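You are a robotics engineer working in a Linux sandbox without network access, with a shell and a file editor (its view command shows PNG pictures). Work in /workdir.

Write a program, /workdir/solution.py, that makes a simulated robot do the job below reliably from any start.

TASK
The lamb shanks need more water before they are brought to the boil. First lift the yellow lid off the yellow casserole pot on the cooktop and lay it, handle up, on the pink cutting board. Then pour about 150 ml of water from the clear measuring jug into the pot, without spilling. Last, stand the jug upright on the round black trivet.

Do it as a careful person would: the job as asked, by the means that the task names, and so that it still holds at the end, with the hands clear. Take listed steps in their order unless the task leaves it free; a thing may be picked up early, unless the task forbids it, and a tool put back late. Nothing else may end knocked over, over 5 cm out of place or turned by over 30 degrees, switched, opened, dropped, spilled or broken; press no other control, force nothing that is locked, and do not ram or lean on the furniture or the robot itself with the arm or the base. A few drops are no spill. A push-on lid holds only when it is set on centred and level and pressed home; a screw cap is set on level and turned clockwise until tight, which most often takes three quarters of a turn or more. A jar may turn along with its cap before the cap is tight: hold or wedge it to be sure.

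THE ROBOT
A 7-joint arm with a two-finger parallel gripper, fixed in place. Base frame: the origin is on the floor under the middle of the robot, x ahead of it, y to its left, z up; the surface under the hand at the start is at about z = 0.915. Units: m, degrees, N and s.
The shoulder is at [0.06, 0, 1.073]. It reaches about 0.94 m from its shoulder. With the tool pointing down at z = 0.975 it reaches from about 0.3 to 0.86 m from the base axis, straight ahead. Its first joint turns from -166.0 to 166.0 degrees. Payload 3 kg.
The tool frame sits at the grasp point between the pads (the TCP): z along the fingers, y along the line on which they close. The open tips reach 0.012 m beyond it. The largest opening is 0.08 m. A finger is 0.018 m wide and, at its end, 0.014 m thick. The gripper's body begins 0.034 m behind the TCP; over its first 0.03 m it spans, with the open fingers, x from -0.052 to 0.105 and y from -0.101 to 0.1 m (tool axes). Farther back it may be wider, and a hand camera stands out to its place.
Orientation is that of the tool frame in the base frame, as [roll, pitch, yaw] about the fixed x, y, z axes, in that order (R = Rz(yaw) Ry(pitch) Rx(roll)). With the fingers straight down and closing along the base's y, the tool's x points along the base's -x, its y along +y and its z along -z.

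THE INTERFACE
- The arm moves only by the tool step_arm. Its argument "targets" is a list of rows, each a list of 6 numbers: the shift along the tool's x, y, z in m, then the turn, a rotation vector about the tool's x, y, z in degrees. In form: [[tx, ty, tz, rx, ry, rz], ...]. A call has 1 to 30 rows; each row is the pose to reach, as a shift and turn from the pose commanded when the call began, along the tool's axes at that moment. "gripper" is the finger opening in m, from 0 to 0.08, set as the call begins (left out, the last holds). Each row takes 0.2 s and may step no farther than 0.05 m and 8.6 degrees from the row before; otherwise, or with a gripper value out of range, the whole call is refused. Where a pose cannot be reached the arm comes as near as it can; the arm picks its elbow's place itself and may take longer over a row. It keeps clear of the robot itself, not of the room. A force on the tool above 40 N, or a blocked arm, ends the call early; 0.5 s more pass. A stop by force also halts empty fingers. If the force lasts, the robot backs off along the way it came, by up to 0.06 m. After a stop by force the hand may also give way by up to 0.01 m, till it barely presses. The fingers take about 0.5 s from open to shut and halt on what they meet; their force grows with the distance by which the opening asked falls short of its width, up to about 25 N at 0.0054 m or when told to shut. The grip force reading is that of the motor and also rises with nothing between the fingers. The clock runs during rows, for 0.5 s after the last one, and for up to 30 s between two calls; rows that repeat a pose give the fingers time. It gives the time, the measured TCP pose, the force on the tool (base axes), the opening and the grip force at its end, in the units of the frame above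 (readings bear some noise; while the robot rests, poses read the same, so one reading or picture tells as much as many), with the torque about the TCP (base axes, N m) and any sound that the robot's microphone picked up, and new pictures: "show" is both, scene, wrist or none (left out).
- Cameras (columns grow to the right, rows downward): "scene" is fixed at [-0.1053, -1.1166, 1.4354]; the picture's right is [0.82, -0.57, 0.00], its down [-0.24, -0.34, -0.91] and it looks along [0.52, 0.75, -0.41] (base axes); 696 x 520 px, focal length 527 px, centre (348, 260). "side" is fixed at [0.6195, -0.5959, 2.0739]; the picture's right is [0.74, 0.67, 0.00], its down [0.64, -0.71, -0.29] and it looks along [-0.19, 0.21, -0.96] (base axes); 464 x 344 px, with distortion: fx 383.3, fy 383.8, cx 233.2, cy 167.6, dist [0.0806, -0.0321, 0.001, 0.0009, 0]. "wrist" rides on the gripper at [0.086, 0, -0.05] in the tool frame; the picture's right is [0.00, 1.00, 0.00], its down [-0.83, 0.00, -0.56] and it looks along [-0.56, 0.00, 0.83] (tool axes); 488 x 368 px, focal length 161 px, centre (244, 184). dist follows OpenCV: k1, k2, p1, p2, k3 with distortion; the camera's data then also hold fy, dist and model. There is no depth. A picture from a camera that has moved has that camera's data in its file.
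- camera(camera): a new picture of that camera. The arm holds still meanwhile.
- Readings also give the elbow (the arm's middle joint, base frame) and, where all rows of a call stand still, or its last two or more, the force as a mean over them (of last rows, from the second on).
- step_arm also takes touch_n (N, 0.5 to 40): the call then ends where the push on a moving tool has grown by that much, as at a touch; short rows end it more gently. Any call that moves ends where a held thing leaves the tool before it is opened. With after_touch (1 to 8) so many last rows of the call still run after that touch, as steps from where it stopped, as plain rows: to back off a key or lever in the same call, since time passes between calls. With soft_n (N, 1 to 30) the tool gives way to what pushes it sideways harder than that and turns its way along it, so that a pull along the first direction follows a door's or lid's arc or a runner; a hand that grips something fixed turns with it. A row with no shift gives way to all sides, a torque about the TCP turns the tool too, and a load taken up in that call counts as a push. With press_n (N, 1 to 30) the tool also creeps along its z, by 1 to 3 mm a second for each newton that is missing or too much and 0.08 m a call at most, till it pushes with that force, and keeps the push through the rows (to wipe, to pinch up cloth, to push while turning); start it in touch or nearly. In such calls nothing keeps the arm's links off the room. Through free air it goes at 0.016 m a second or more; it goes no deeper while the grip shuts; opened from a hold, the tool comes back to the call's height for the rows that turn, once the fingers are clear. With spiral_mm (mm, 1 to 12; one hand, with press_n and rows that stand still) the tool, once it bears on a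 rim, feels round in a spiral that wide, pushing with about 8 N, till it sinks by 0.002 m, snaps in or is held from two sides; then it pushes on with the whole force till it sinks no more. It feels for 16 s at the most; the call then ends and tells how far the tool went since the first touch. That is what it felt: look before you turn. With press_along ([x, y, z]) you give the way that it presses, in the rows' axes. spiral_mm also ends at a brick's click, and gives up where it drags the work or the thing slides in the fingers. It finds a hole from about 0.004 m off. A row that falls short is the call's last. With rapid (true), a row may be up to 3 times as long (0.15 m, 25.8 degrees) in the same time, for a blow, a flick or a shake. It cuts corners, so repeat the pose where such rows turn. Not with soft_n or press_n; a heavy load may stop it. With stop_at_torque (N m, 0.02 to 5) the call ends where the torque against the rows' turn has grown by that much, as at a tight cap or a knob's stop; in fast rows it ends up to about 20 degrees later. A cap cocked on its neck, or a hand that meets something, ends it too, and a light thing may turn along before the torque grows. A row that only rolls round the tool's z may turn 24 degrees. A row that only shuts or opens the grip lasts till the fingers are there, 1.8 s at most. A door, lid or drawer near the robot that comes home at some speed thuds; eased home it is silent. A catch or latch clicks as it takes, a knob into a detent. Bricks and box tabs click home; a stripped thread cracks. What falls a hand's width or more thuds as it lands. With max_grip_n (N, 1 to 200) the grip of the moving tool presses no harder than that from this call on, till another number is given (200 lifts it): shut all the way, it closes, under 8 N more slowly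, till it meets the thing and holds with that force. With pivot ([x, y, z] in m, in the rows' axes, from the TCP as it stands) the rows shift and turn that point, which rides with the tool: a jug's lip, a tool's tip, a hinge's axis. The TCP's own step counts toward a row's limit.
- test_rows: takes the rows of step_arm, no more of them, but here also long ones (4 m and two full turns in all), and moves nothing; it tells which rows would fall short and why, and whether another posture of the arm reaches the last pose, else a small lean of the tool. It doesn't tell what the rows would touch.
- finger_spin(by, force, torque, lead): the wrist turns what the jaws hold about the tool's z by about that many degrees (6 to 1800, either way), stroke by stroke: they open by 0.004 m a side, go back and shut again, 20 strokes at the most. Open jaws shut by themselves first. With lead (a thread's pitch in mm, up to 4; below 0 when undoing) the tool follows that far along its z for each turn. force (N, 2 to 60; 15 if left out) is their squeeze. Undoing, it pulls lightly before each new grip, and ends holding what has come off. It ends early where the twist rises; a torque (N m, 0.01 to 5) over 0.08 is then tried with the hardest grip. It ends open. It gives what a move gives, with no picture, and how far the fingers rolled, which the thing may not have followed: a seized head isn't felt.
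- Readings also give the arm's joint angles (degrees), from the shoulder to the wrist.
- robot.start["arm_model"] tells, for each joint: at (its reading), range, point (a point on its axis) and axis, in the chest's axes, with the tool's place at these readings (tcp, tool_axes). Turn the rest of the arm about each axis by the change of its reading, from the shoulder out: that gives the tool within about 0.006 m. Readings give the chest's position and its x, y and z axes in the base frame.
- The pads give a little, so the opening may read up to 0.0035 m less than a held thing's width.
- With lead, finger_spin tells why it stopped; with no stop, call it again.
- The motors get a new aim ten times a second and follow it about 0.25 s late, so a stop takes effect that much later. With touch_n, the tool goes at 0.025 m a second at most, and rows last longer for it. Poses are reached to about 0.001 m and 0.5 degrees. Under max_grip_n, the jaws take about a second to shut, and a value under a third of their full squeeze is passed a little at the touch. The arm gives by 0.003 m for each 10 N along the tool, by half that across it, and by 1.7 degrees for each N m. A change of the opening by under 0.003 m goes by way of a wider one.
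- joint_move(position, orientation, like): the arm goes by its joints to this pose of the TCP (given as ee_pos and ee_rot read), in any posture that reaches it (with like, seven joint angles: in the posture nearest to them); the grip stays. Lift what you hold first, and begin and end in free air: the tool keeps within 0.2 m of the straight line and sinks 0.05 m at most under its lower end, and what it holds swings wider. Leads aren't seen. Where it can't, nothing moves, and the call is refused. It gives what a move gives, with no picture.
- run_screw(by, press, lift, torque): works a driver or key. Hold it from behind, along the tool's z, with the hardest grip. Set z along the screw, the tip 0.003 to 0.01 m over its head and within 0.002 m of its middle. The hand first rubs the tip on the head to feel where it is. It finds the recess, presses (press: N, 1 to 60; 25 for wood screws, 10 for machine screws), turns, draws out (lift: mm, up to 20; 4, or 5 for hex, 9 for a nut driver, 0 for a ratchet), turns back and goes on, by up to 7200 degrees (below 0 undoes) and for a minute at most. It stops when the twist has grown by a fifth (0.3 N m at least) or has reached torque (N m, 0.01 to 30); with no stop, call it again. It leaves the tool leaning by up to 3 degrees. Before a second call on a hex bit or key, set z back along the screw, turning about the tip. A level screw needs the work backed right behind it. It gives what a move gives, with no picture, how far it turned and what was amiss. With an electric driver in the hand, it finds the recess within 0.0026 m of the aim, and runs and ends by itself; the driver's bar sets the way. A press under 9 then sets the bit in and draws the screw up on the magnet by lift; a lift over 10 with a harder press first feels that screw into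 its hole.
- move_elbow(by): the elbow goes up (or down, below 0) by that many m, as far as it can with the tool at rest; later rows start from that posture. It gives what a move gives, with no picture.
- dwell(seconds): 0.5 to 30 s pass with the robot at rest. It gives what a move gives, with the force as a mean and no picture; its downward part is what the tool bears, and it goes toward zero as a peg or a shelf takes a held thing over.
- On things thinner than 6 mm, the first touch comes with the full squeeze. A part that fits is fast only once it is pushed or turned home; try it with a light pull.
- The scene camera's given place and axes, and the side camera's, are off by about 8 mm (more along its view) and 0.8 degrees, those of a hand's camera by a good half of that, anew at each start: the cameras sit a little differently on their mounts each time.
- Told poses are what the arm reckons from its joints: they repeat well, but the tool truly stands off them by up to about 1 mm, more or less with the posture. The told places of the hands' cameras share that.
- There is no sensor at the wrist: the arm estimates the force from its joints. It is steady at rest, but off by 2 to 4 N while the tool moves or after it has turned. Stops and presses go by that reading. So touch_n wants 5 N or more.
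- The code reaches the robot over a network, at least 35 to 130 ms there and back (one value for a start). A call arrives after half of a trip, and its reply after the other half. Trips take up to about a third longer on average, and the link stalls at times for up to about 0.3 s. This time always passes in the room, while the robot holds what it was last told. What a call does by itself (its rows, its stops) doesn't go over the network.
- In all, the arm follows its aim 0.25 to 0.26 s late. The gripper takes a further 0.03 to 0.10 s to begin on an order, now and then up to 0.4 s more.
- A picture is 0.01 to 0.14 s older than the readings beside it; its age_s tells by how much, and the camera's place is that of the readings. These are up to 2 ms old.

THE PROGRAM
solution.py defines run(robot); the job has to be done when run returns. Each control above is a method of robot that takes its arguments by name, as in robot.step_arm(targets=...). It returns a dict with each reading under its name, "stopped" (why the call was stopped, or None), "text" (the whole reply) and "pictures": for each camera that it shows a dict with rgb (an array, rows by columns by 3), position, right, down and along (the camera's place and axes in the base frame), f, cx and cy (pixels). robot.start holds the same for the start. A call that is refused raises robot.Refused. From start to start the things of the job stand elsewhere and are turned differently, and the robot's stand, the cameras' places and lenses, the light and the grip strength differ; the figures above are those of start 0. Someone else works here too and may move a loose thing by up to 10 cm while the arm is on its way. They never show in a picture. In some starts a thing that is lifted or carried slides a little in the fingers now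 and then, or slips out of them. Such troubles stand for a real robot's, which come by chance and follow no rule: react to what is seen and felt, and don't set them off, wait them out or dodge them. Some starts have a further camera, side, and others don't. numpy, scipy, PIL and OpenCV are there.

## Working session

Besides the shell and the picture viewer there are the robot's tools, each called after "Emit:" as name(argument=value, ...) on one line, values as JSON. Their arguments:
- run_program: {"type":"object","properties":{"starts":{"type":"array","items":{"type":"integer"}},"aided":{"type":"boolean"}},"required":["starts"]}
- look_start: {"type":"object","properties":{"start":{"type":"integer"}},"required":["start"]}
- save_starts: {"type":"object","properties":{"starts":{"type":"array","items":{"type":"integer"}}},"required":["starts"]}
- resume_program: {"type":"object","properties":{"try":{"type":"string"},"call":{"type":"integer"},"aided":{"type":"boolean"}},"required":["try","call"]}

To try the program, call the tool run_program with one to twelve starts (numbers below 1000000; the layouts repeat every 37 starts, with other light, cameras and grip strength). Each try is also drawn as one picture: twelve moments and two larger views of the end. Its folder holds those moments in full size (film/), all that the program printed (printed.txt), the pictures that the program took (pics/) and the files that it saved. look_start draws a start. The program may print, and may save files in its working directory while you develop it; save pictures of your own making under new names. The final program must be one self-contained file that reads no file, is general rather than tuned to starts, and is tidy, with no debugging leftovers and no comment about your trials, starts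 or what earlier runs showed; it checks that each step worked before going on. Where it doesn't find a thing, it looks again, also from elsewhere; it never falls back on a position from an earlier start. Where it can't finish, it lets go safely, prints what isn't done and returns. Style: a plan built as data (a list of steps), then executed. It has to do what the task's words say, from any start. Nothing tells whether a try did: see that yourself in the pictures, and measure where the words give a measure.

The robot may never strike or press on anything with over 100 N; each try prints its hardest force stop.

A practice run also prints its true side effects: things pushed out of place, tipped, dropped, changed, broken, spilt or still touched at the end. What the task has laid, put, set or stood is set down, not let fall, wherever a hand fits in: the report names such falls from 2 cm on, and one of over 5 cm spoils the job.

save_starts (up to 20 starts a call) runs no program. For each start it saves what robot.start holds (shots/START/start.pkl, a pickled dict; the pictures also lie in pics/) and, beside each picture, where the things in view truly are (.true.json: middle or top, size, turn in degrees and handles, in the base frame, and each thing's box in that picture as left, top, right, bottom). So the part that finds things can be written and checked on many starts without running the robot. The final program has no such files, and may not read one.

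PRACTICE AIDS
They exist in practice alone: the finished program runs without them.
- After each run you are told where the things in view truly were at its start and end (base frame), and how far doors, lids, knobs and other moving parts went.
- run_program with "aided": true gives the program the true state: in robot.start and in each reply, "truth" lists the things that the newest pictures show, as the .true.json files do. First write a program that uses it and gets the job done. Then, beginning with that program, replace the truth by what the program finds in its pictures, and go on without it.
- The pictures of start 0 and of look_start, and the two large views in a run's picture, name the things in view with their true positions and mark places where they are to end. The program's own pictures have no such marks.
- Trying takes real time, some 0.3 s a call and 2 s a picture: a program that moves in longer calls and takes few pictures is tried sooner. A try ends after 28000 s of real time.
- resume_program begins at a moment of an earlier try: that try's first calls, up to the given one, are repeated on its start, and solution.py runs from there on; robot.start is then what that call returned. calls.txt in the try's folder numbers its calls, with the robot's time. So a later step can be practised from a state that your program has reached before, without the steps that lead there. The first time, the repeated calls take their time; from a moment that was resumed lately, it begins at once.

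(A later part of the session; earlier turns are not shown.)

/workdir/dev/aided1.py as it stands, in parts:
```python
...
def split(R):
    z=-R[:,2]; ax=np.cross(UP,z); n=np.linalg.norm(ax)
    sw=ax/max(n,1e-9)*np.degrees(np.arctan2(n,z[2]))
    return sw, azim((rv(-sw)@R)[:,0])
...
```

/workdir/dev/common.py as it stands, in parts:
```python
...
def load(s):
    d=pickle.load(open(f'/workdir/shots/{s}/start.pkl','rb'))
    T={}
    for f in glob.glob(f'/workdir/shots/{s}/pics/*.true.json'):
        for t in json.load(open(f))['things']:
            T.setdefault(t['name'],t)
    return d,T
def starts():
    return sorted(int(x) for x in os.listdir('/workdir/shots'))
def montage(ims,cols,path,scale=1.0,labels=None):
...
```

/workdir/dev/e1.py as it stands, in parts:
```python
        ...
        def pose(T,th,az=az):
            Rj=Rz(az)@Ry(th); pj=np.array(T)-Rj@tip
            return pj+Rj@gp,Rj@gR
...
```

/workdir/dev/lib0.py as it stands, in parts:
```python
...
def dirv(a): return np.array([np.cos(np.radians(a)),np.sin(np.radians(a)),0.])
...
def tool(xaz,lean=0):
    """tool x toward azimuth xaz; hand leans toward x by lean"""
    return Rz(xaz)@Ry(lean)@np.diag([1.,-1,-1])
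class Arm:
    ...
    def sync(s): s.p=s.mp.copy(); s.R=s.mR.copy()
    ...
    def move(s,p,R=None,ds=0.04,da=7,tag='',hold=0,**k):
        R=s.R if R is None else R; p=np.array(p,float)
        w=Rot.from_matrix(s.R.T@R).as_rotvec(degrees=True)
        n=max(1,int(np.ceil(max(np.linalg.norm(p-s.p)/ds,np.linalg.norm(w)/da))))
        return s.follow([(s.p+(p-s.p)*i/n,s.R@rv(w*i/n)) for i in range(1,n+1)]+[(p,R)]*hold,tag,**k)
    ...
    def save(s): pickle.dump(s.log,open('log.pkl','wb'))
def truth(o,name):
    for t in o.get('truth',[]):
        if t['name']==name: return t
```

View /tmp/m.png

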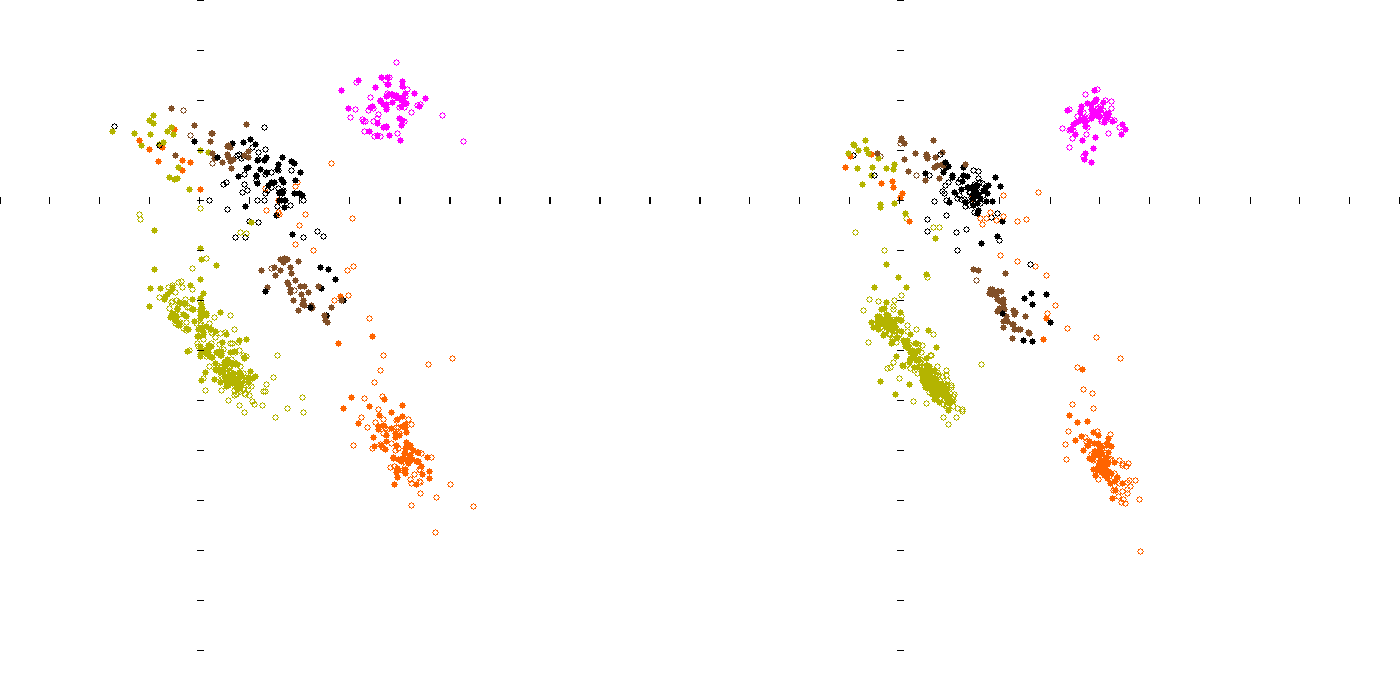

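```bash
cd /workdir
cd dev && cat > p1.py <<'E'
"""Lay the casserole lid on the board, pour 150 ml into the pot, stand the jug on the trivet."""

import cv2
import numpy as np
from scipy import ndimage
from scipy.optimize import brentq, least_squares
from scipy.spatial.transform import Rotation

UP = np.array([0.0, 0.0, 1.0])
COUNTER = 0.915
SHOULDER = np.array([0.06, 0.0, 1.073])


# ---------------------------------------------------------------- geometry

def turn(vector):
    """Rotation matrix of a rotation vector in degrees."""
    return Rotation.from_rotvec(vector, degrees=True).as_matrix()


def rotvec(matrix):
    return Rotation.from_matrix(matrix).as_rotvec(degrees=True)


def heading(angle):
    angle = np.radians(angle)
    return np.stack([np.cos(angle), np.sin(angle), np.zeros_like(angle)], -1)


def azimuth(vector):
    return np.degrees(np.arctan2(vector[..., 1], vector[..., 0]))


def wrap(angle, low=-180):
    return (angle - low) % 360 + low


def norm(vector):
    return np.linalg.norm(vector, axis=-1)


def unit(vector):
    return vector / np.maximum(norm(vector), 1e-9)[..., None]


def at_height(point, z):
    return np.array([point[0], point[1], z])


def apart(a, b):
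    """Distance on the ground plan."""
    return norm((a - b)[..., :2])


def ramp(value, low, high):
    return np.clip((value - low) / (high - low), 0, 1)


def grid(*axes):
    return np.stack(np.meshgrid(*axes, indexing="ij"), -1).reshape(-1, len(axes)).astype(float)


class Pose:
    """A place p and a rotation R."""

    def __init__(self, p=(0, 0, 0), R=np.eye(3)):
        self.p, self.R = np.array(p, float), R

    def __mul__(self, other):
        return Pose(self(other.p), self.R @ other.R)

    def __call__(self, points):
        return np.asarray(points) @ self.R.T + self.p

    def __add__(self, shift):
        return Pose(self.p + shift, self.R)

    def inverse(self):
        return Pose(-self.p @ self.R, self.R.T)

    @property
    def yaw(self):
        return azimuth(self.R[:, 0])

    @property
    def tilt(self):
        return np.degrees(np.arccos(np.clip(self.R[2, 2], -1, 1)))


def level(point, yaw=0.0, pitch=0.0):
    return Pose(point, turn([0, 0, yaw]) @ turn([0, pitch, 0]))


def downward(point, yaw=0.0, lean=0.0):
    """Tool pose with the fingers down, the camera toward yaw and the hand leaning that way."""
    return level(point, yaw, lean) * Pose(R=np.diag([1.0, -1.0, -1.0]))


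def oval(a, b, z, power=2.0, count=48):
    """Points round a level superellipse."""
    way = heading(np.arange(count) * 360 / count)
    radius = (abs(way[:, 0] / a) ** power + abs(way[:, 1] / b) ** power) ** (-1 / power)
    return way * radius[:, None] + z * UP


# ---------------------------------------------------------------- pictures

def blur(image, sigma):
    return cv2.GaussianBlur(image.astype(np.float32), (0, 0), sigma)


def disc(radius):
    return cv2.getStructuringElement(cv2.MORPH_ELLIPSE, (2 * radius + 1, 2 * radius + 1))


def colour_cast(rgb):
    """The commonest tint of a picture's light, nearly grey parts."""
    pixels = rgb[::4, ::4].reshape(-1, 3) + 1.0
    weight = (pixels.min(1) > 70) & (pixels.max(1) < 245)
    tints, cast = np.log(pixels / pixels[:, 1:2]), np.zeros(3)
    for spread in (0.25, 0.15, 0.1, 0.07, 0.07):
        near = weight * np.exp(-0.5 * (norm(tints - cast) / spread) ** 2)
        cast = near @ tints / (near.sum() + 1)
    return np.exp(cast)


class View:
    """A picture, its camera corrected by the mount's error, and layers made from it."""

    def __init__(self, picture, mount=np.zeros(6), cast=1.0, tool=None, opening=0.0):
        self.picture, self.tool, self.opening = picture, tool, opening
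        self.centre = np.array([picture["cx"], picture["cy"]]) - 0.5
        self.rgb = (picture["rgb"] / cast).astype(np.float32)
        self.slopes = {}
        self.correct(mount)
        red, green, blue = cv2.split(blur(self.rgb, 0.7) + 5)
        r, b = np.log(red / green), np.log(blue / green)
        self.layers = {
            "grey": self.rgb.mean(2),
            "yellow": ramp(-b - 1.3 * r, 0.06, 0.2) * ramp(-b, 0.04, 0.14) * ramp(green, 45, 100),
            "pink": ramp(r + b, 0.26, 0.44) * ramp(b, -0.02, 0.06) * ramp(red, 70, 130),
            "red": r,
            "blue": b,
            "clear": self.clear_of_hand(),
        }

    def correct(self, mount):
        axes = np.column_stack([self.picture[key] for key in ("right", "down", "along")])
        self.pose = Pose(self.picture["position"], axes) * Pose(mount[:3], turn(mount[3:]))

    def clear_of_hand(self):
        mask = np.ones(self.rgb.shape[:2], np.float32)
        if self.tool is not None:
            finger = np.r_[grid((-0.014, 0.014), (-0.004, 0.019), (0.016,)),
                           grid((-0.016, 0.016), (0.0, 0.05), (-0.04,))] + [0, self.opening / 2, 0]
            body = grid((-0.5, 0.0, 0.06), (-0.5, 0.5), (-0.031, -0.05))
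            for part in (finger, finger * [1, -1, 1], body):
                corners = self.project(self.tool(part)).astype(np.int32)
                cv2.fillConvexPoly(mask, cv2.convexHull(corners), 0)
        return mask

    def project(self, points):
        local = (points - self.pose.p) @ self.pose.R
        return local[..., :2] / np.maximum(local[..., 2:], 1e-3) * self.picture["f"] + self.centre

    def onto(self, pixels, z):
        """Where the pixels' rays meet the level plane at z."""
        rays = np.c_[(pixels - self.centre) / self.picture["f"], np.ones(len(pixels))] @ self.pose.R.T
        return self.pose.p + rays * (z - self.pose.p[2]) / np.minimum(rays[:, 2:], -1e-3)

    def read(self, layer, points):
        return sample(self.layers[layer], self.project(points))


def sample(image, pixels):
    """Values of an image at any array of pixels; zero outside it."""
    flat = pixels.reshape(-1, 2).astype(np.float32)
    table = np.pad(flat, ((0, -len(flat) % 1024), (0, 0))).reshape(-1, 1024, 2)
    values = cv2.remap(image, table, None, cv2.INTER_LINEAR).reshape(-1, *image.shape[2:])
    return values[:len(flat)].reshape(pixels.shape[:-1] + image.shape[2:])


def ground(centre, half, step, z=COUNTER):
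    """A square map of points on a level plane."""
    line = np.arange(-half, half + step / 2, step)
    return (grid(line, line, [0]) + at_height(centre, z)).reshape(len(line), len(line), 3)


def calibrate(views):
    """The hand camera's mount error, from the counter's grain as several views show it."""
    sift, marks, pairs = cv2.SIFT_create(1500, contrastThreshold=0.01), [], []
    for view in views:
        plane = ground(view.pose.p, 0.4, 0.002)
        grey = view.read("grey", plane).clip(0, 255).astype(np.uint8)
        usable = (view.read("clear", plane) > 0.9) & (grey < 150)
        keys, looks = sift.detectAndCompute(grey, cv2.erode(usable.astype(np.uint8), disc(5)))
        if len(keys) > 10:
            points = plane[0, 0] + 0.002 * np.array([(k.pt[1] - 0.25, k.pt[0] - 0.25, 0) for k in keys])
            marks.append((view, points, looks))
    for i, (one, here, looks) in enumerate(marks):
        for other, there, other_looks in marks[:i]:
            matches = cv2.BFMatcher(cv2.NORM_L2, True).match(looks, other_looks)
            a, b, unlike = np.array([(m.queryIdx, m.trainIdx, m.distance) for m in matches], int).T
            good = (unlike < 200) & (apart(here[a], there[b]) < 0.03)
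            if good.sum() > 10:
                pairs.append((one, one.project(here[a[good]]), other, other.project(there[b[good]])))

    def misfit(mount):
        for view in views:
            view.correct(mount)
        gaps = [(other.project(one.onto(a, COUNTER)) - b).ravel() for one, a, other, b in pairs]
        return np.concatenate(gaps + [mount / spread])

    spread = np.array([0.005] * 3 + [0.5] * 3)
    mount = least_squares(misfit, np.zeros(6), loss="soft_l1", f_scale=0.5, x_scale=spread).x
    for view in views:
        view.correct(mount)
        view.layers["clear"] = view.clear_of_hand()
    return mount


E
cat > data.py <<'E'
import pickle,os,glob,time,sys
from common import montage
import numpy as np
np.set_printoptions(precision=3,suppress=True,linewidth=200)
for f in sorted(glob.glob('/workdir/dev/p[0-9].py')): exec(compile(open(f).read(),f,'exec'))
def runs(*pats): return [os.path.basename(r) for p in pats for r in sorted(glob.glob('/workdir/runs/'+p+'*'),key=lambda r:(r.split('_')[0],int(r.split('start')[-1]))) if os.path.exists(r+'/log.pkl')]
NAMES={'casserole lid':'lid','casserole pot':'pot','measuring jug':'jug','pink cutting board':'board','trivet':'trivet'}
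def loadrun(r,tags=None):
    L=pickle.load(open(f'/workdir/runs/{r}/log.pkl','rb')); cast=colour_cast(L[0][1]['pictures']['wrist']['rgb'])
    cf=f'/tmp/mount_{r}.npy'; mount=np.load(cf) if os.path.exists(cf) else None
    V=[];K={}
    for t,o in L[::-1]:
        for x in o.get('truth',[]):
            if x['name'] in NAMES: K[NAMES[x['name']]]=x
    for i,(t,o) in enumerate(L):
        if 'ee_pos' in o: last=o
        for x in o.get('truth',[]):
            if x['name'] in NAMES: K[NAMES[x['name']]]=x
        if 'wrist' in o.get('pictures',{}) and (tags is None or mount is None or t in tags):
            v=View(o['pictures']['wrist'],np.zeros(6) if mount is None else mount,cast,Pose(last['ee_pos'],Rotation.from_euler('xyz',last['ee_rot'],degrees=True).as_matrix()),last['width'])
            v.tag=t; v.i=i; v.K=dict(K); v.o=o; v.run=r; V.append(v)
    if mount is None:
        np.save(cf,calibrate([v for v in V if v.tag=='survey'])); return loadrun(r,tags)
    return V
def tjug(v):
    j=v.K['jug']; return level(at_height(np.array(j['centre'])-.0155*heading(j['yaw']),j['foot_top_z'][0]),j['yaw']+180)
def u8(x,lo=0,hi=255): return (ramp(np.nan_to_num(x),lo,hi)*255).astype(np.uint8)
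def dots(im,uv,col,k=1,r=1):
    for u in np.atleast_2d(uv): cv2.circle(im,tuple(int(a) for a in np.clip(np.round((u+.5)*k-.5),-9999,9999)),r,col,-1)
E
cat > t6.py <<'E'
from data import *
for r in runs('007','010'):
    t=time.time(); V=loadrun(r,['survey']); print(r,np.load(f'/tmp/mount_{r}.npy')*[1000,1000,1000,1,1,1],V[0].picture['f'],time.time()-t)
ims=[]
V=loadrun('010_start5',['survey','lidgrip','juggrip'])
for v in V[2:]: ims.append(u8(v.rgb*(.6+.4*v.layers['clear'][...,None])))
for r in ('010_start5','010_start9','010_start2'):
    V=loadrun(r,['survey']); 
    for v in V:
        P=ground(tjug(v).p,.36,.002,.935); ims.append(u8(sample(v.rgb,v.project(P)),0,160))
montage(ims,4,'/tmp/m.png',.9)
E
python3 t6.py
```

```text
007_start1 [-4.215  1.916 -5.396 -0.404 -0.123  0.217] 161.3 0.689185619354248
007_start2 [-8.27   2.091 -1.858 -0.034 -0.203  0.409] 161.3 0.4333362579345703
007_start14 [ 1.532  4.334 -9.805  0.311 -0.232 -0.485] 161.3 0.4241061210632324
007_start16 [-1.304 -3.025 -9.497 -0.095  0.327  0.159] 161.3 0.47103309631347656
010_start2 [-6.88   2.098 -1.801  0.002 -0.105  0.193] 161.3 0.5719563961029053
010_start3 [-0.62   2.018 -4.94   0.274  0.012 -0.334] 161.3 0.4993855953216553
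010_start4 [ 0.133 -1.732 -2.561  0.061  0.697  0.618] 161.3 0.4704713821411133
010_start5 [-0.425 -2.1    0.805 -0.118 -0.32  -0.331] 161.3 0.47037768363952637
010_start7 [ 0.712 -4.326  5.347 -0.059 -0.393  0.217] 161.3 0.5815525054931641
010_start9 [-0.353  8.773  5.351  0.15   0.332 -0.1  ] 161.3 0.465054988861084
010_start10 [ 0.262  1.679 -3.275 -0.188 -0.075  0.505] 161.3 0.41962528228759766
010_start14 [  1.859   4.288 -10.328   0.21   -0.245  -0.523] 161.3 0.3719356060028076
010_start19 [ 2.262  0.246  1.694  0.235 -0.327 -0.168] 161.3 0.47731685638427734
010_start24 [ 0.558  1.318 -0.412  0.363 -0.034 -0.195] 161.3 0.42937326431274414
010_start30 [-3.634  4.212 -2.87   0.194  0.164  0.021] 161.3 0.4189774990081787
010_start34 [ 1.565 -2.127 -7.153 -0.216  0.4    0.179] 161.3 0.506467342376709
```

View /tmp/m.png

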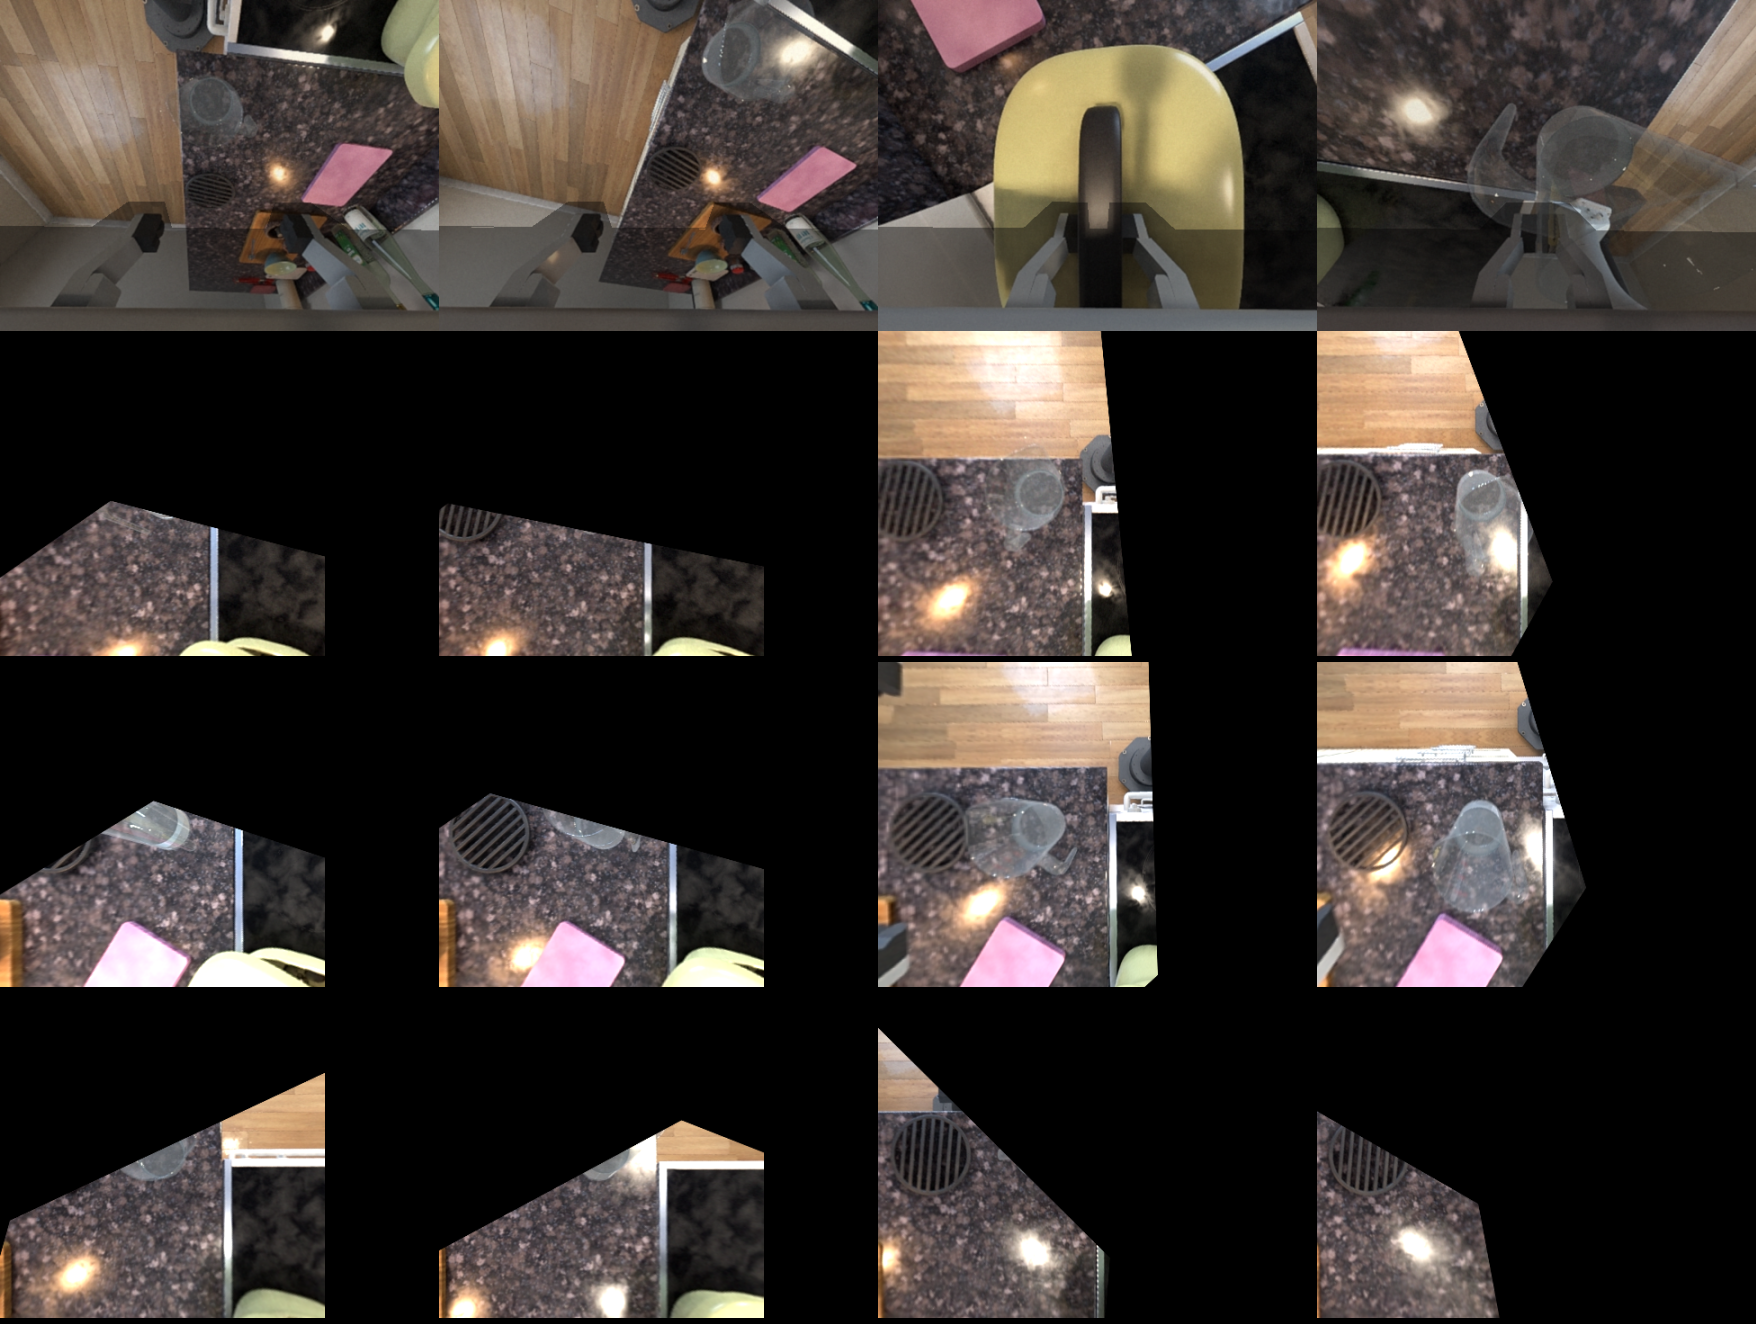

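```bash
cd /workdir/dev && python3 - <<'E'
s=open('p1.py').read()
s=s.replace("body = grid((-0.5, 0.0, 0.06), (-0.5, 0.5), (-0.031, -0.05))","body = grid((0.03,), (-0.5, 0.5), (-0.036, -0.06))")
open('p1.py','w').write(s)
E
cat > t7.py <<'E'
from data import *
ims=[]
for r in ('010_start5','010_start9','010_start10','010_start34','007_start16'):
    v=loadrun(r,['jugview'])[0]
    u=v.project(ground(tjug(v).p,.17,.001,.99))
    R,G,B=cv2.split(v.rgb)
    op=cv2.morphologyEx(blur(G,.7),cv2.MORPH_OPEN,disc(3))
    ch=blur((G+B)/2-.8*R,1.2)
    tex=np.sqrt(blur((blur(G,.8)-blur(G,2))**2,2))/blur(G,2)
    ims+=[u8(sample(v.rgb,u),20,140),u8(sample(op,u),30,110),u8(sample(ch,u),0,30),u8(sample(blur(-v.layers['red'],1),u),-.2,.05),u8(sample(tex,u),0,.1)]
montage(ims,5,'/tmp/m.png',.9)
E
python3 t7.py
```

```text
(no output)
```

View /tmp/m.png

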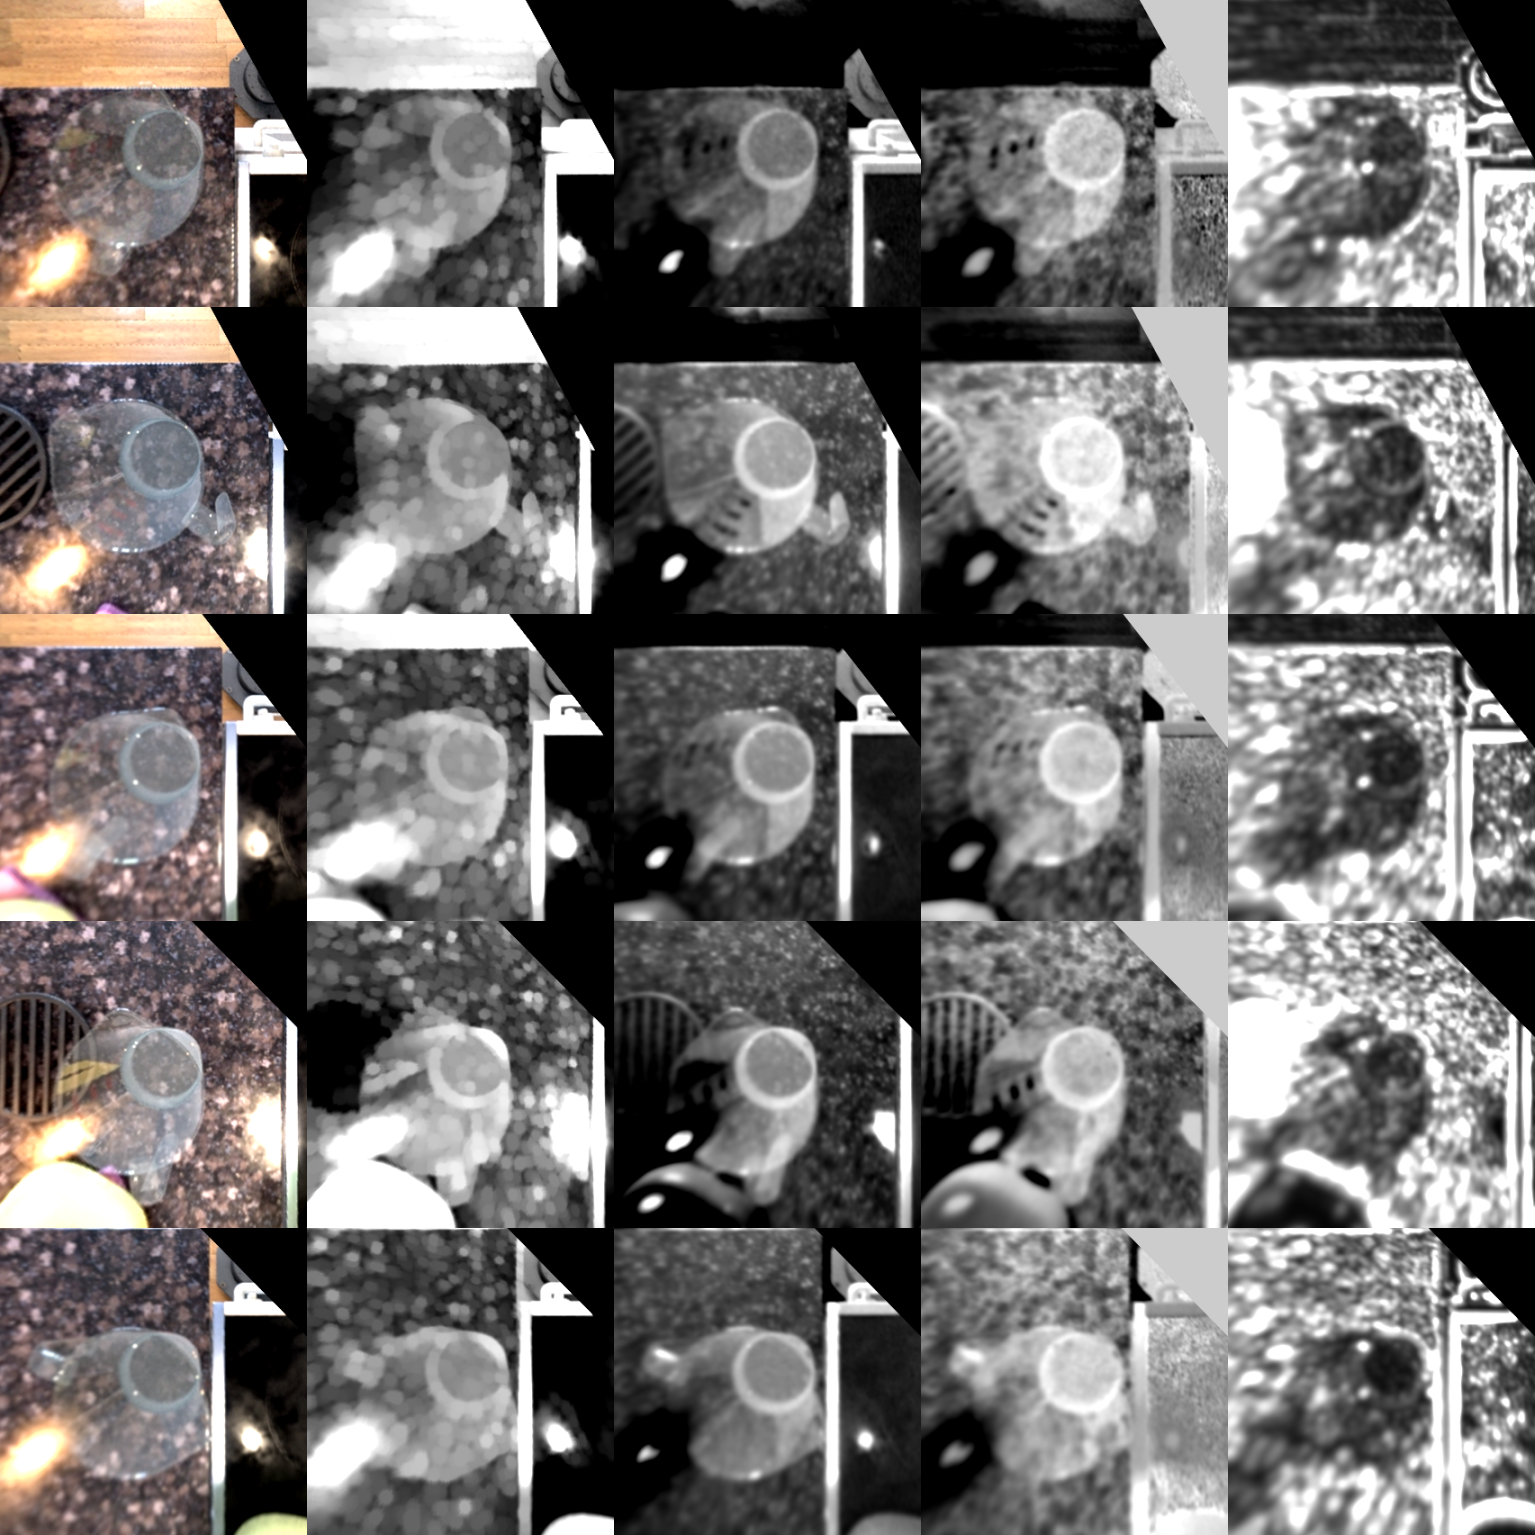

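```bash
cd /workdir; cd dev && python3 - <<'E'
import json,glob
j=json.load(open(glob.glob('/workdir/shots/0/pics/*scene.true.json')[0]))
print(j.keys()); print([t for t in j['things'] if 'goal' in t['name']], {k:v for k,v in j.items() if k!='things'})
E
cat > t8.py <<'E'
from data import *
from common import load
def posture(t):
    v=t.inverse()(SHOULDER)+[0,0,.207]
    return np.hypot(np.hypot(v[0],v[1])-0.088,v[2]), wrap(azimuth(v),-135)
for s in range(37):
    d,T=load(s); l=T['casserole lid']; b=T['pink cutting board']; h=np.array(l['handles'][0])-.01*UP; bc=np.array(b['centre']); ra=azimuth(bc-SHOULDER)
    lid=Pose(h,turn(8*heading(l['yaw']+56+90))@turn([0,0,l['yaw']]))
    j=T['measuring jug']; jc=np.array(j['centre'])-.0155*heading(j['yaw'])
    out=[]
    for lean in (-10,0,10,20,30,40):
        P=[posture(lid*downward([0,0,0],f,-lean)) for f in (0,180)]
        P=[p for p in P if abs(p[1]-45)<160]; dp=min(P)[0]
        off=0
        while posture(t:=downward(at_height(bc,1.0)-off*heading(ra),ra+(180 if lean<0 else 0),-lean))[0]>.712: off+=.005
        out.append('%.3f%s/%2.0f'%(dp,'!' if dp>.712 else ' ',off*1000))
    if '!' in ''.join(out) or out[3][-2:]!=' 0': print(s,'%.2f %.2f'%(apart(h,SHOULDER),apart(bc,SHOULDER)),' '.join(out),[round(posture(lid*downward([0,0,0],f))[1]) for f in (0,180)],'brd',round(wrap(2*(b['yaw']-ra))/2),'jug',level(bc,ra).inverse()(jc)[:2])
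E
python3 t8.py
```

```text
dict_keys(['time_s', 'things'])
[] {'time_s': 0.0}
2 0.79 0.83 0.709 /10 0.740!/45 0.772!/10 0.803!/ 0 0.833!/ 0 0.860!/ 0 [36, 216] brd 10 jug [-0.523  0.115]
3 0.70 0.82 0.632 / 0 0.657 /35 0.682 / 0 0.706 / 0 0.729!/ 0 0.749!/ 0 [50, -130] brd -1 jug [-0.394 -0.037]
7 0.70 0.85 0.632 /25 0.658 /60 0.682 /25 0.707 / 0 0.729!/ 0 0.749!/ 0 [50, -130] brd -72 jug [-0.355 -0.164]
14 0.75 0.87 0.700 /45 0.712 /80 0.700 /45 0.687 /10 0.675 / 0 0.664 / 0 [72, -108] brd 9 jug [-0.299 -0.018]
16 0.64 0.90 0.604 /75 0.614 /115 0.604 /75 0.593 /45 0.583 /15 0.572 / 0 [75, -105] brd 28 jug [-0.462 -0.059]
18 0.66 0.89 0.622 /65 0.629 /105 0.622 /65 0.614 /30 0.606 / 0 0.598 / 0 [80, -100] brd 24 jug [-0.383 -0.133]
20 0.76 0.68 0.686 / 0 0.712!/ 0 0.739!/ 0 0.765!/ 0 0.789!/ 0 0.811!/ 0 [47, -133] brd -41 jug [-0.254 -0.029]
27 0.70 0.75 0.632 / 0 0.658 / 0 0.682 / 0 0.707 / 0 0.729!/ 0 0.749!/ 0 [50, -130] brd -2 jug [-0.357  0.097]
28 0.73 0.80 0.678 / 0 0.695 /15 0.711 / 0 0.727!/ 0 0.645 / 0 0.630 / 0 [65, -115] brd 34 jug [-0.405 -0.029]
30 0.82 0.79 0.742!/ 0 0.770!/ 5 0.798!/ 0 0.825!/ 0 0.850!/ 0 0.874!/ 0 [45, 225] brd -11 jug [-0.377  0.162]
```

```bash
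cd /workdir && cat > dev/e1.py <<'E'
def run(robot):
    a=Arm(robot)
    try:
        a.move(a.p+.05*UP,gripper=.05,show='both')
        for lean in (25,32,39):
            l=truth(a.o,'casserole lid'); h=np.array(l['handles'][0]); y=l['yaw']
            if dirv(y)@a.R[:,0]<0: y+=180
            R=tool(y,lean)
            a.move(h+.035*UP,R,gripper=.04); a.sync()
            a.move(h-.02*UP,R,ds=.004,touch_n=6,tag='touch',show='both'); print('DEPTH',lean,y,h-a.mp)
            a.sync(); a.move(h+.04*UP,show='both')
    finally: a.save()
E
cat dev/lib0.py dev/e1.py > solution.py
```

```text
(no output)
```

Emit:
resume_program(try="004_start0", call=12, aided=true)

```text
start 0: the program ran to its end; ended at 44 s after 10 calls; force stops 0; side effects: none; picture: runs/012_start0/film.png
truly, at the start (base frame, m): casserole lid middle [0.678, -0.159, 1.06], turned -119.0 degrees; pink cutting board middle [0.642, -0.396, 0.922], turned 0.0 degrees; measuring jug middle [0.311, -0.357, 0.987], turned -138.0 degrees; casserole pot middle [0.671, -0.116, 0.97], turned -105.0 degrees; trivet top [0.296, -0.785, 0.933], turned 113.0 degrees; onion wedge middle [0.599, -0.116, 0.969], turned 44.0 degrees; onion wedge middle [0.612, -0.065, 0.97], turned 72.0 degrees; lamb shank middle [0.626, -0.142, 0.952], turned -101.0 degrees; lamb shank middle [0.689, -0.039, 0.956], turned 162.0 degrees
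truly, at the end (base frame, m): casserole lid middle [0.643, -0.415, 0.966], turned -135.0 degrees; pink cutting board middle [0.642, -0.396, 0.922], turned 0.0 degrees; measuring jug middle [0.311, -0.357, 0.987], turned -138.0 degrees; casserole pot middle [0.671, -0.116, 0.97], turned -105.0 degrees; trivet top [0.296, -0.785, 0.933], turned 113.0 degrees; lamb shank middle [0.694, -0.159, 0.952], turned 76.0 degrees; lamb shank middle [0.626, -0.142, 0.952], turned -101.0 degrees; onion wedge middle [0.599, -0.116, 0.969], turned 44.0 degrees; top kitchen unit drawer middle [0.488, -0.556, 0.79], slid to 0.0 (shut 0.0, open 0.635); onion wedge middle [0.665, -0.07, 0.981], turned -148.0 degrees; onion wedge middle [0.612, -0.065, 0.97], turned 71.0 degrees; red wine bottle middle [0.865, -0.72, 1.063], turned -90.0 degrees; mushroom gills middle [0.574, -0.784, 0.958], turned -70.0 degrees; lamb shank middle [0.689, -0.039, 0.956], turned 162.0 degrees; mushroom gills middle [0.555, -0.788, 0.958], turned -70.0 degrees; mushroom gills middle [0.585, -0.791, 0.958], turned -70.0 degrees
truly, parts that move: top kitchen unit drawer slides from 0 (shut) to 635 (open) mm: 0 at the start, 0 to 0 on the way, 0 at the end
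0 start t 26.8 [0.6424, -0.4157, 0.9971] [179.9, -0.1, -135.0] F [-0.4, -0.8, 0.8] M [0.07, -0.07, 0.0] w 0.06 0.0 q [-32.1, 33.9, -4.5, 80.8, 2.7, 65.5, -82.0]  
1  t 27.7 [0.6426, -0.4154, 1.0469] [179.9, -0.1, -135.0] F [-0.6, -0.4, -0.7] M [-0.05, 0.04, -0.08] w 0.0498 0.0 q [-32.1, 32.1, -4.6, 76.4, 2.5, 71.7, -81.8]  
2  t 29.1 [0.6428, -0.4144, 1.0328] [-179.8, 25.2, -134.7] F [0.6, 0.9, 0.4] M [-0.06, -0.01, 0.11] w 0.0398 0.0 q [-43.8, 31.1, 3.3, 82.5, 25.6, 66.7, -96.5]  
3 touch t 32.6 [0.6426, -0.4156, 0.9826] [179.8, 25.1, -135.0] F [-0.5, 0.2, 2.6] M [-0.09, -0.01, 0.07] w 0.0398 0.1 q [-43.8, 34.0, 3.6, 84.9, 26.3, 62.1, -98.6] stopped in row 14: the force on the tool changed by as much as was asked; the commanded pose now lies on the row's line, as far along as the tool got 
DEPTH 25 -135.0 [0.0004 0.0006 0.0144]
4  t 33.6 [0.6425, -0.4153, 1.0363] [179.8, 25.0, -135.0] F [-0.4, 0.0, 0.0] M [-0.02, 0.05, 0.0] w 0.0398 0.0 q [-43.8, 31.2, 3.4, 81.6, 25.3, 67.7, -95.9]  
5  t 34.5 [0.6427, -0.4152, 1.032] [180.0, 31.7, -135.2] F [-0.4, 1.7, 0.3] M [-0.21, 0.07, -0.06] w 0.0398 0.1 q [-46.8, 31.5, 5.4, 83.0, 31.5, 67.3, -99.9]  
6 touch t 38.1 [0.6432, -0.4148, 0.9826] [179.9, 32.1, -135.2] F [2.0, -2.3, 1.7] M [0.13, 0.12, 0.23] w 0.0398 0.0 q [-47.0, 34.4, 5.9, 85.5, 32.8, 62.7, -103.0] stopped in row 14: the force on the tool changed by as much as was asked; the commanded pose now lies on the row's line, as far along as the tool got 
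DEPTH 32 -135.0 [-0.0002 -0.0002  0.0144]
7  t 39.0 [0.6429, -0.4145, 1.0371] [179.9, 32.1, -135.2] F [0.1, -2.4, 0.3] M [0.3, 0.01, 0.24] w 0.0398 0.0 q [-47.1, 31.3, 5.7, 82.7, 31.7, 67.8, -99.8]  
8  t 40.0 [0.6433, -0.4148, 1.0328] [-179.8, 38.7, -135.0] F [0.7, -1.1, -0.7] M [0.13, -0.11, 0.13] w 0.0398 0.0 q [-50.1, 32.2, 7.7, 83.4, 37.7, 68.3, -104.0]  
9 touch t 43.2 [0.6434, -0.415, 0.9867] [-179.9, 39.1, -134.7] F [-0.7, 0.6, 1.0] M [-0.03, -0.08, -0.04] w 0.0398 0.0 q [-50.1, 35.2, 8.1, 85.1, 38.7, 64.8, -107.3] stopped in row 13: the force on the tool changed by as much as was asked; the commanded pose now lies on the row's line, as far along as the tool got 
DEPTH 39 -135.0 [-0.0004  0.      0.0103]
10  t 44.2 [0.6424, -0.4145, 1.0368] [-179.9, 39.0, -134.7] F [-0.2, -0.1, 0.7] M [-0.05, 0.04, -0.14] w 0.0398 0.0 q [-50.4, 32.0, 7.9, 83.1, 37.7, 69.0, -104.1]
```

```bash
cd /workdir; cd dev && python3 - <<'E'
from common import *
print({(round(d['chest position'][2],3),tuple(d['arm_model']['point'][0]),T['measuring jug']['foot_top_z'][0],tuple(T['measuring jug']['size']),T['casserole pot']['foot_top_z'][1],d['pictures']['wrist']['f'],'dist' in d['pictures']['wrist'],'dist' in d['pictures']['scene']) for d,T in map(load,starts())})
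print([round(load(s)[0]['ee_pos'][2],2) for s in starts()])
E
cat > p3.py <<'E'
# ---------------------------------------------------------------- the arm

class Trouble(Exception):
    """A step did not work out."""


def posture(tool):
    """The wrist's distance from the shoulder, and the last joint's twist from mid range."""
    shoulder = tool.inverse()(SHOULDER) + [0, 0, WRIST_BEHIND]
    return np.hypot(norm(shoulder[:2]) - WRIST_ASIDE, shoulder[2]), wrap(azimuth(shoulder) - 45)


def strain(tool):
    """A cost that grows toward the limits of reach and twist, and steeply beyond them."""
    stretch, twist = posture(tool)
    return (30 * max(0, stretch - FULL_STRETCH + 0.03) + 2000 * max(0, stretch - FULL_STRETCH)
            + 0.03 * max(0, abs(twist) - 125) + max(0, abs(twist) - 152))


def bearing(point):
    return azimuth(point - SHOULDER)


def within_reach(tool):
    """The pose, drawn toward the shoulder as far as need be."""
    inward = -0.002 * heading(bearing(tool.p))
    for _ in range(200):
        if posture(tool)[0] <= FULL_STRETCH:
            break
        tool = tool + inward
    return tool


def divide(curve, step, step_degrees):
    """Poses along curve(t), for t up to 1, that lie no farther apart than the steps."""
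    times = np.linspace(0, 1, 21)
    poses = [curve(t) for t in times]
    rows = np.cumsum([0] + [max(norm(b.p - a.p) / step, norm(rotvec(a.R.T @ b.R)) / step_degrees, 1e-6)
                            for a, b in zip(poses, poses[1:])])
    return [curve(t) for t in np.interp(np.linspace(0, rows[-1], int(rows[-1]) + 2), rows, times)[1:]]


def straight(start, goal):
    spin = rotvec(start.R.T @ goal.R)
    return lambda t: Pose(start.p + t * (goal.p - start.p), start.R @ turn(t * spin))


def swing(start, goal, grip):
    """A curve round the shoulder that keeps a held thing level and the last joint in range."""
    def polar(tool):
        thing = tool * grip.inverse()
        side, tilt = bearing(thing.p), unit(np.cross(UP, thing.R[:, 2])) * thing.tilt
        yaw = azimuth(turn(-tilt) @ thing.R[:, 0])
        return np.r_[apart(thing.p, SHOULDER), side, thing.p[2], turn(-side * UP) @ tilt, yaw - side]

    def curve(t):
        x = first + t * (last - first)
        place = at_height(SHOULDER + x[0] * heading(x[1]), x[2])
        return within_reach(Pose(place, turn(x[1] * UP) @ turn(x[3:6]) @ turn(x[6] * UP)) * grip)

    first, last = polar(start), polar(goal)
    twist = posture(goal)[1] - posture(start)[1]
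    last[6] = first[6] + twist + wrap(last[6] - first[6] - twist)
    return curve


def viewpoint(eye, twist, gaze):
    """Tool pose with the hand camera at eye, looking gaze degrees from straight down.

    With no twist it looks away from the robot.
    """
    tool = downward(eye, bearing(eye) + 180 + twist, gaze - CAMERA_SLANT)
    return within_reach(tool * Pose(-CAMERA_PLACE))


class Arm:
    """The robot's controls, in terms of poses in the base frame."""

    def __init__(self, robot):
        self.robot, self.mount, self.grip = robot, np.zeros(6), None
        self.casts = {name: colour_cast(picture["rgb"]) for name, picture in robot.start["pictures"].items()}
        self.note(robot.start)

    def note(self, reply):
        self.reply, self.opening = reply, reply["width"]
        self.tool = Pose(reply["ee_pos"], Rotation.from_euler("xyz", reply["ee_rot"], degrees=True).as_matrix())
        self.load = -reply.get("mean force", reply["wrist_force"])[2]

    def follow(self, poses, **options):
        """Goes through the poses. Tells whether a touch that was asked for ended the way."""
        for first in range(0, len(poses), 20):
            shifts = [self.tool.inverse() * pose for pose in poses[first:first + 20]]
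            rows = [np.r_[shift.p, rotvec(shift.R)].tolist() for shift in shifts]
            self.note(self.robot.step_arm(targets=rows, **options))
            stop = self.reply["stopped"]
            if stop and "touch_n" in options and "force" in stop:
                return True
            if stop or any(key.startswith("out of reach") for key in self.reply):
                raise Trouble(stop or "a pose is out of reach")
        return False

    def move(self, goal, step=0.02, step_degrees=5, rest=0, **options):
        poses = divide(straight(self.tool, goal), step, step_degrees)
        return self.follow(poses + poses[-1:] * rest, **options)

    def swing(self, goal, step=0.04, step_degrees=7.5, **options):
        poses = divide(swing(self.tool, goal, self.grip or downward((0, 0, 0))), step, step_degrees)
        self.follow(poses + poses[-1:] * 2, **options)

    def fingers(self, opening):
        self.note(self.robot.step_arm(targets=[[0.0] * 6] * 3, gripper=opening))

    def look(self, camera="wrist"):
        picture = self.robot.camera(camera=camera)["pictures"][camera]
        if camera == "wrist":
            return View(picture, self.mount, self.casts[camera], self.tool, self.opening)
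        return View(picture, cast=self.casts[camera])

    def look_from(self, eye, twist, gaze):
        self.swing(viewpoint(eye, twist, gaze), gripper=0.08)
        return self.look()

    def look_at(self, point, height, twist, gaze):
        back = height * np.tan(np.radians(gaze)) * heading(bearing(point) + 180 + twist)
        return self.look_from(point + back + height * UP, twist, gaze)


E
python3 - <<'E'
s=open('p1.py').read()
s=s.replace("SHOULDER = np.array([0.06, 0.0, 1.073])\n","""SHOULDER = np.array([0.06, 0.0, 1.073])
WRIST_BEHIND, WRIST_ASIDE, FULL_STRETCH = 0.207, 0.088, 0.71
CAMERA_PLACE, CAMERA_SLANT = np.array([0.086, 0.0, -0.05]), 34.0
""")
open('p1.py','w').write(s)
E
cat > logw.py <<'E'

import pickle, sys
class Logged:
    def __init__(s,r):
        s.r=r; s.start=r.start; s.Refused=r.Refused; s.log=[('start',dict(r.start))]; s.tag=None
    def __getattr__(s,n):
        def f(**k):
            o=getattr(s.r,n)(**k); tag=s.tag
            if tag is None:
                fr=sys._getframe(1)
                while fr and (type(fr.f_locals.get('self')).__name__!='Job' or fr.f_code.co_name[0]=='<'): fr=fr.f_back
                tag=fr.f_code.co_name if fr else ''
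            s.log.append((tag,dict(o)))
            if 'ee_pos' in o: print('#',len(s.log)-1,tag,'t',o['clock'],o['ee_pos'],o['ee_rot'],'F',o['wrist_force'],'w',o['width'],o['finger_force'],'q',[round(q) for q in o['joint angles']],(o['stopped'] or '')[:100],[k for k in o if k.startswith('out of')] or '', {k:v for k,v in o.items() if 'sound' in k or 'heard' in k} or '')
            return o
        return f
_run=run
def run(robot):
    np.set_printoptions(precision=3,suppress=True,linewidth=200)
    L=Logged(robot)
    try: _run(L)
    finally:
        pickle.dump(L.log,open('log.pkl','wb')); print(' '*2500)
E
cat > e2.py <<'E'
def run(robot):
    a=Arm(robot)
    def T(n):
        for t,o in robot.log[::-1]:
            for x in o.get('truth',[]):
                if x['name']==n: return dict(x,c=np.array(x.get('centre',x.get('top'))))
    lid=T('casserole lid')['c']; b=T('pink cutting board')['c']; s=np.sign(bearing(b)-bearing(lid)); rb=apart(b,SHOULDER)
    robot.tag='survey'
    for da,r,tw,g in ((-8,.5,-30,15),(5,.36,40,10),(30,.5,100,10),(25,.68,170,5),(8,rb-.1,140,5),(-4,rb-.18,60,20)):
        a.look_from(at_height(SHOULDER+r*heading(bearing(b)+s*da),1.32),tw,g)
    robot.tag='lidview'
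    for tw in (50,-40): a.look_at(lid,.2,tw,30)
    j=T('measuring jug'); c=at_height(j['c']-.0155*heading(j['yaw']),COUNTER)
    robot.tag='trivetview'
    a.look_at(T('trivet')['c'],.3,0,20)
    robot.tag='jugview'
    for tw in (-60,60,170): a.look_at(c,.29,tw,22)
    C=[]
    for side in (1,-1):
        g=180-32*side; G=Pose(0.0569*heading(g)+0.119*UP,turn(4*heading(g+90)))*downward((0,0,0),g+90*side)
        t=level(c,j['yaw']+180)*G; C.append((strain(t)+side*.01,side,t))
    t=min(C)[2]
    robot.tag='jugpre'
    a.swing(t*Pose([0,0,-.085])); a.look()
    a.move(t*Pose([0,0,-.05]),rest=2,gripper=.03); a.look()
E
cat p1.py p3.py e2.py logw.py > ../solution.py
```

```text
{(1.073, (0.06, 0.0, 0.0), 0.915, (0.173, 0.12, 0.145), 1.025, 161.3, False, False)}
[1.31, 1.32, 1.31, 1.33, 1.36, 1.36, 1.3, 1.33, 1.26, 1.3, 1.36, 1.28, 1.31, 1.35, 1.36, 1.31, 1.3, 1.34, 1.27, 1.33, 1.34, 1.32, 1.29, 1.31, 1.36, 1.29, 1.28, 1.26, 1.35, 1.26, 1.36, 1.33, 1.29, 1.31, 1.27, 1.26, 1.3, 1.33, 1.36, 1.26]
```

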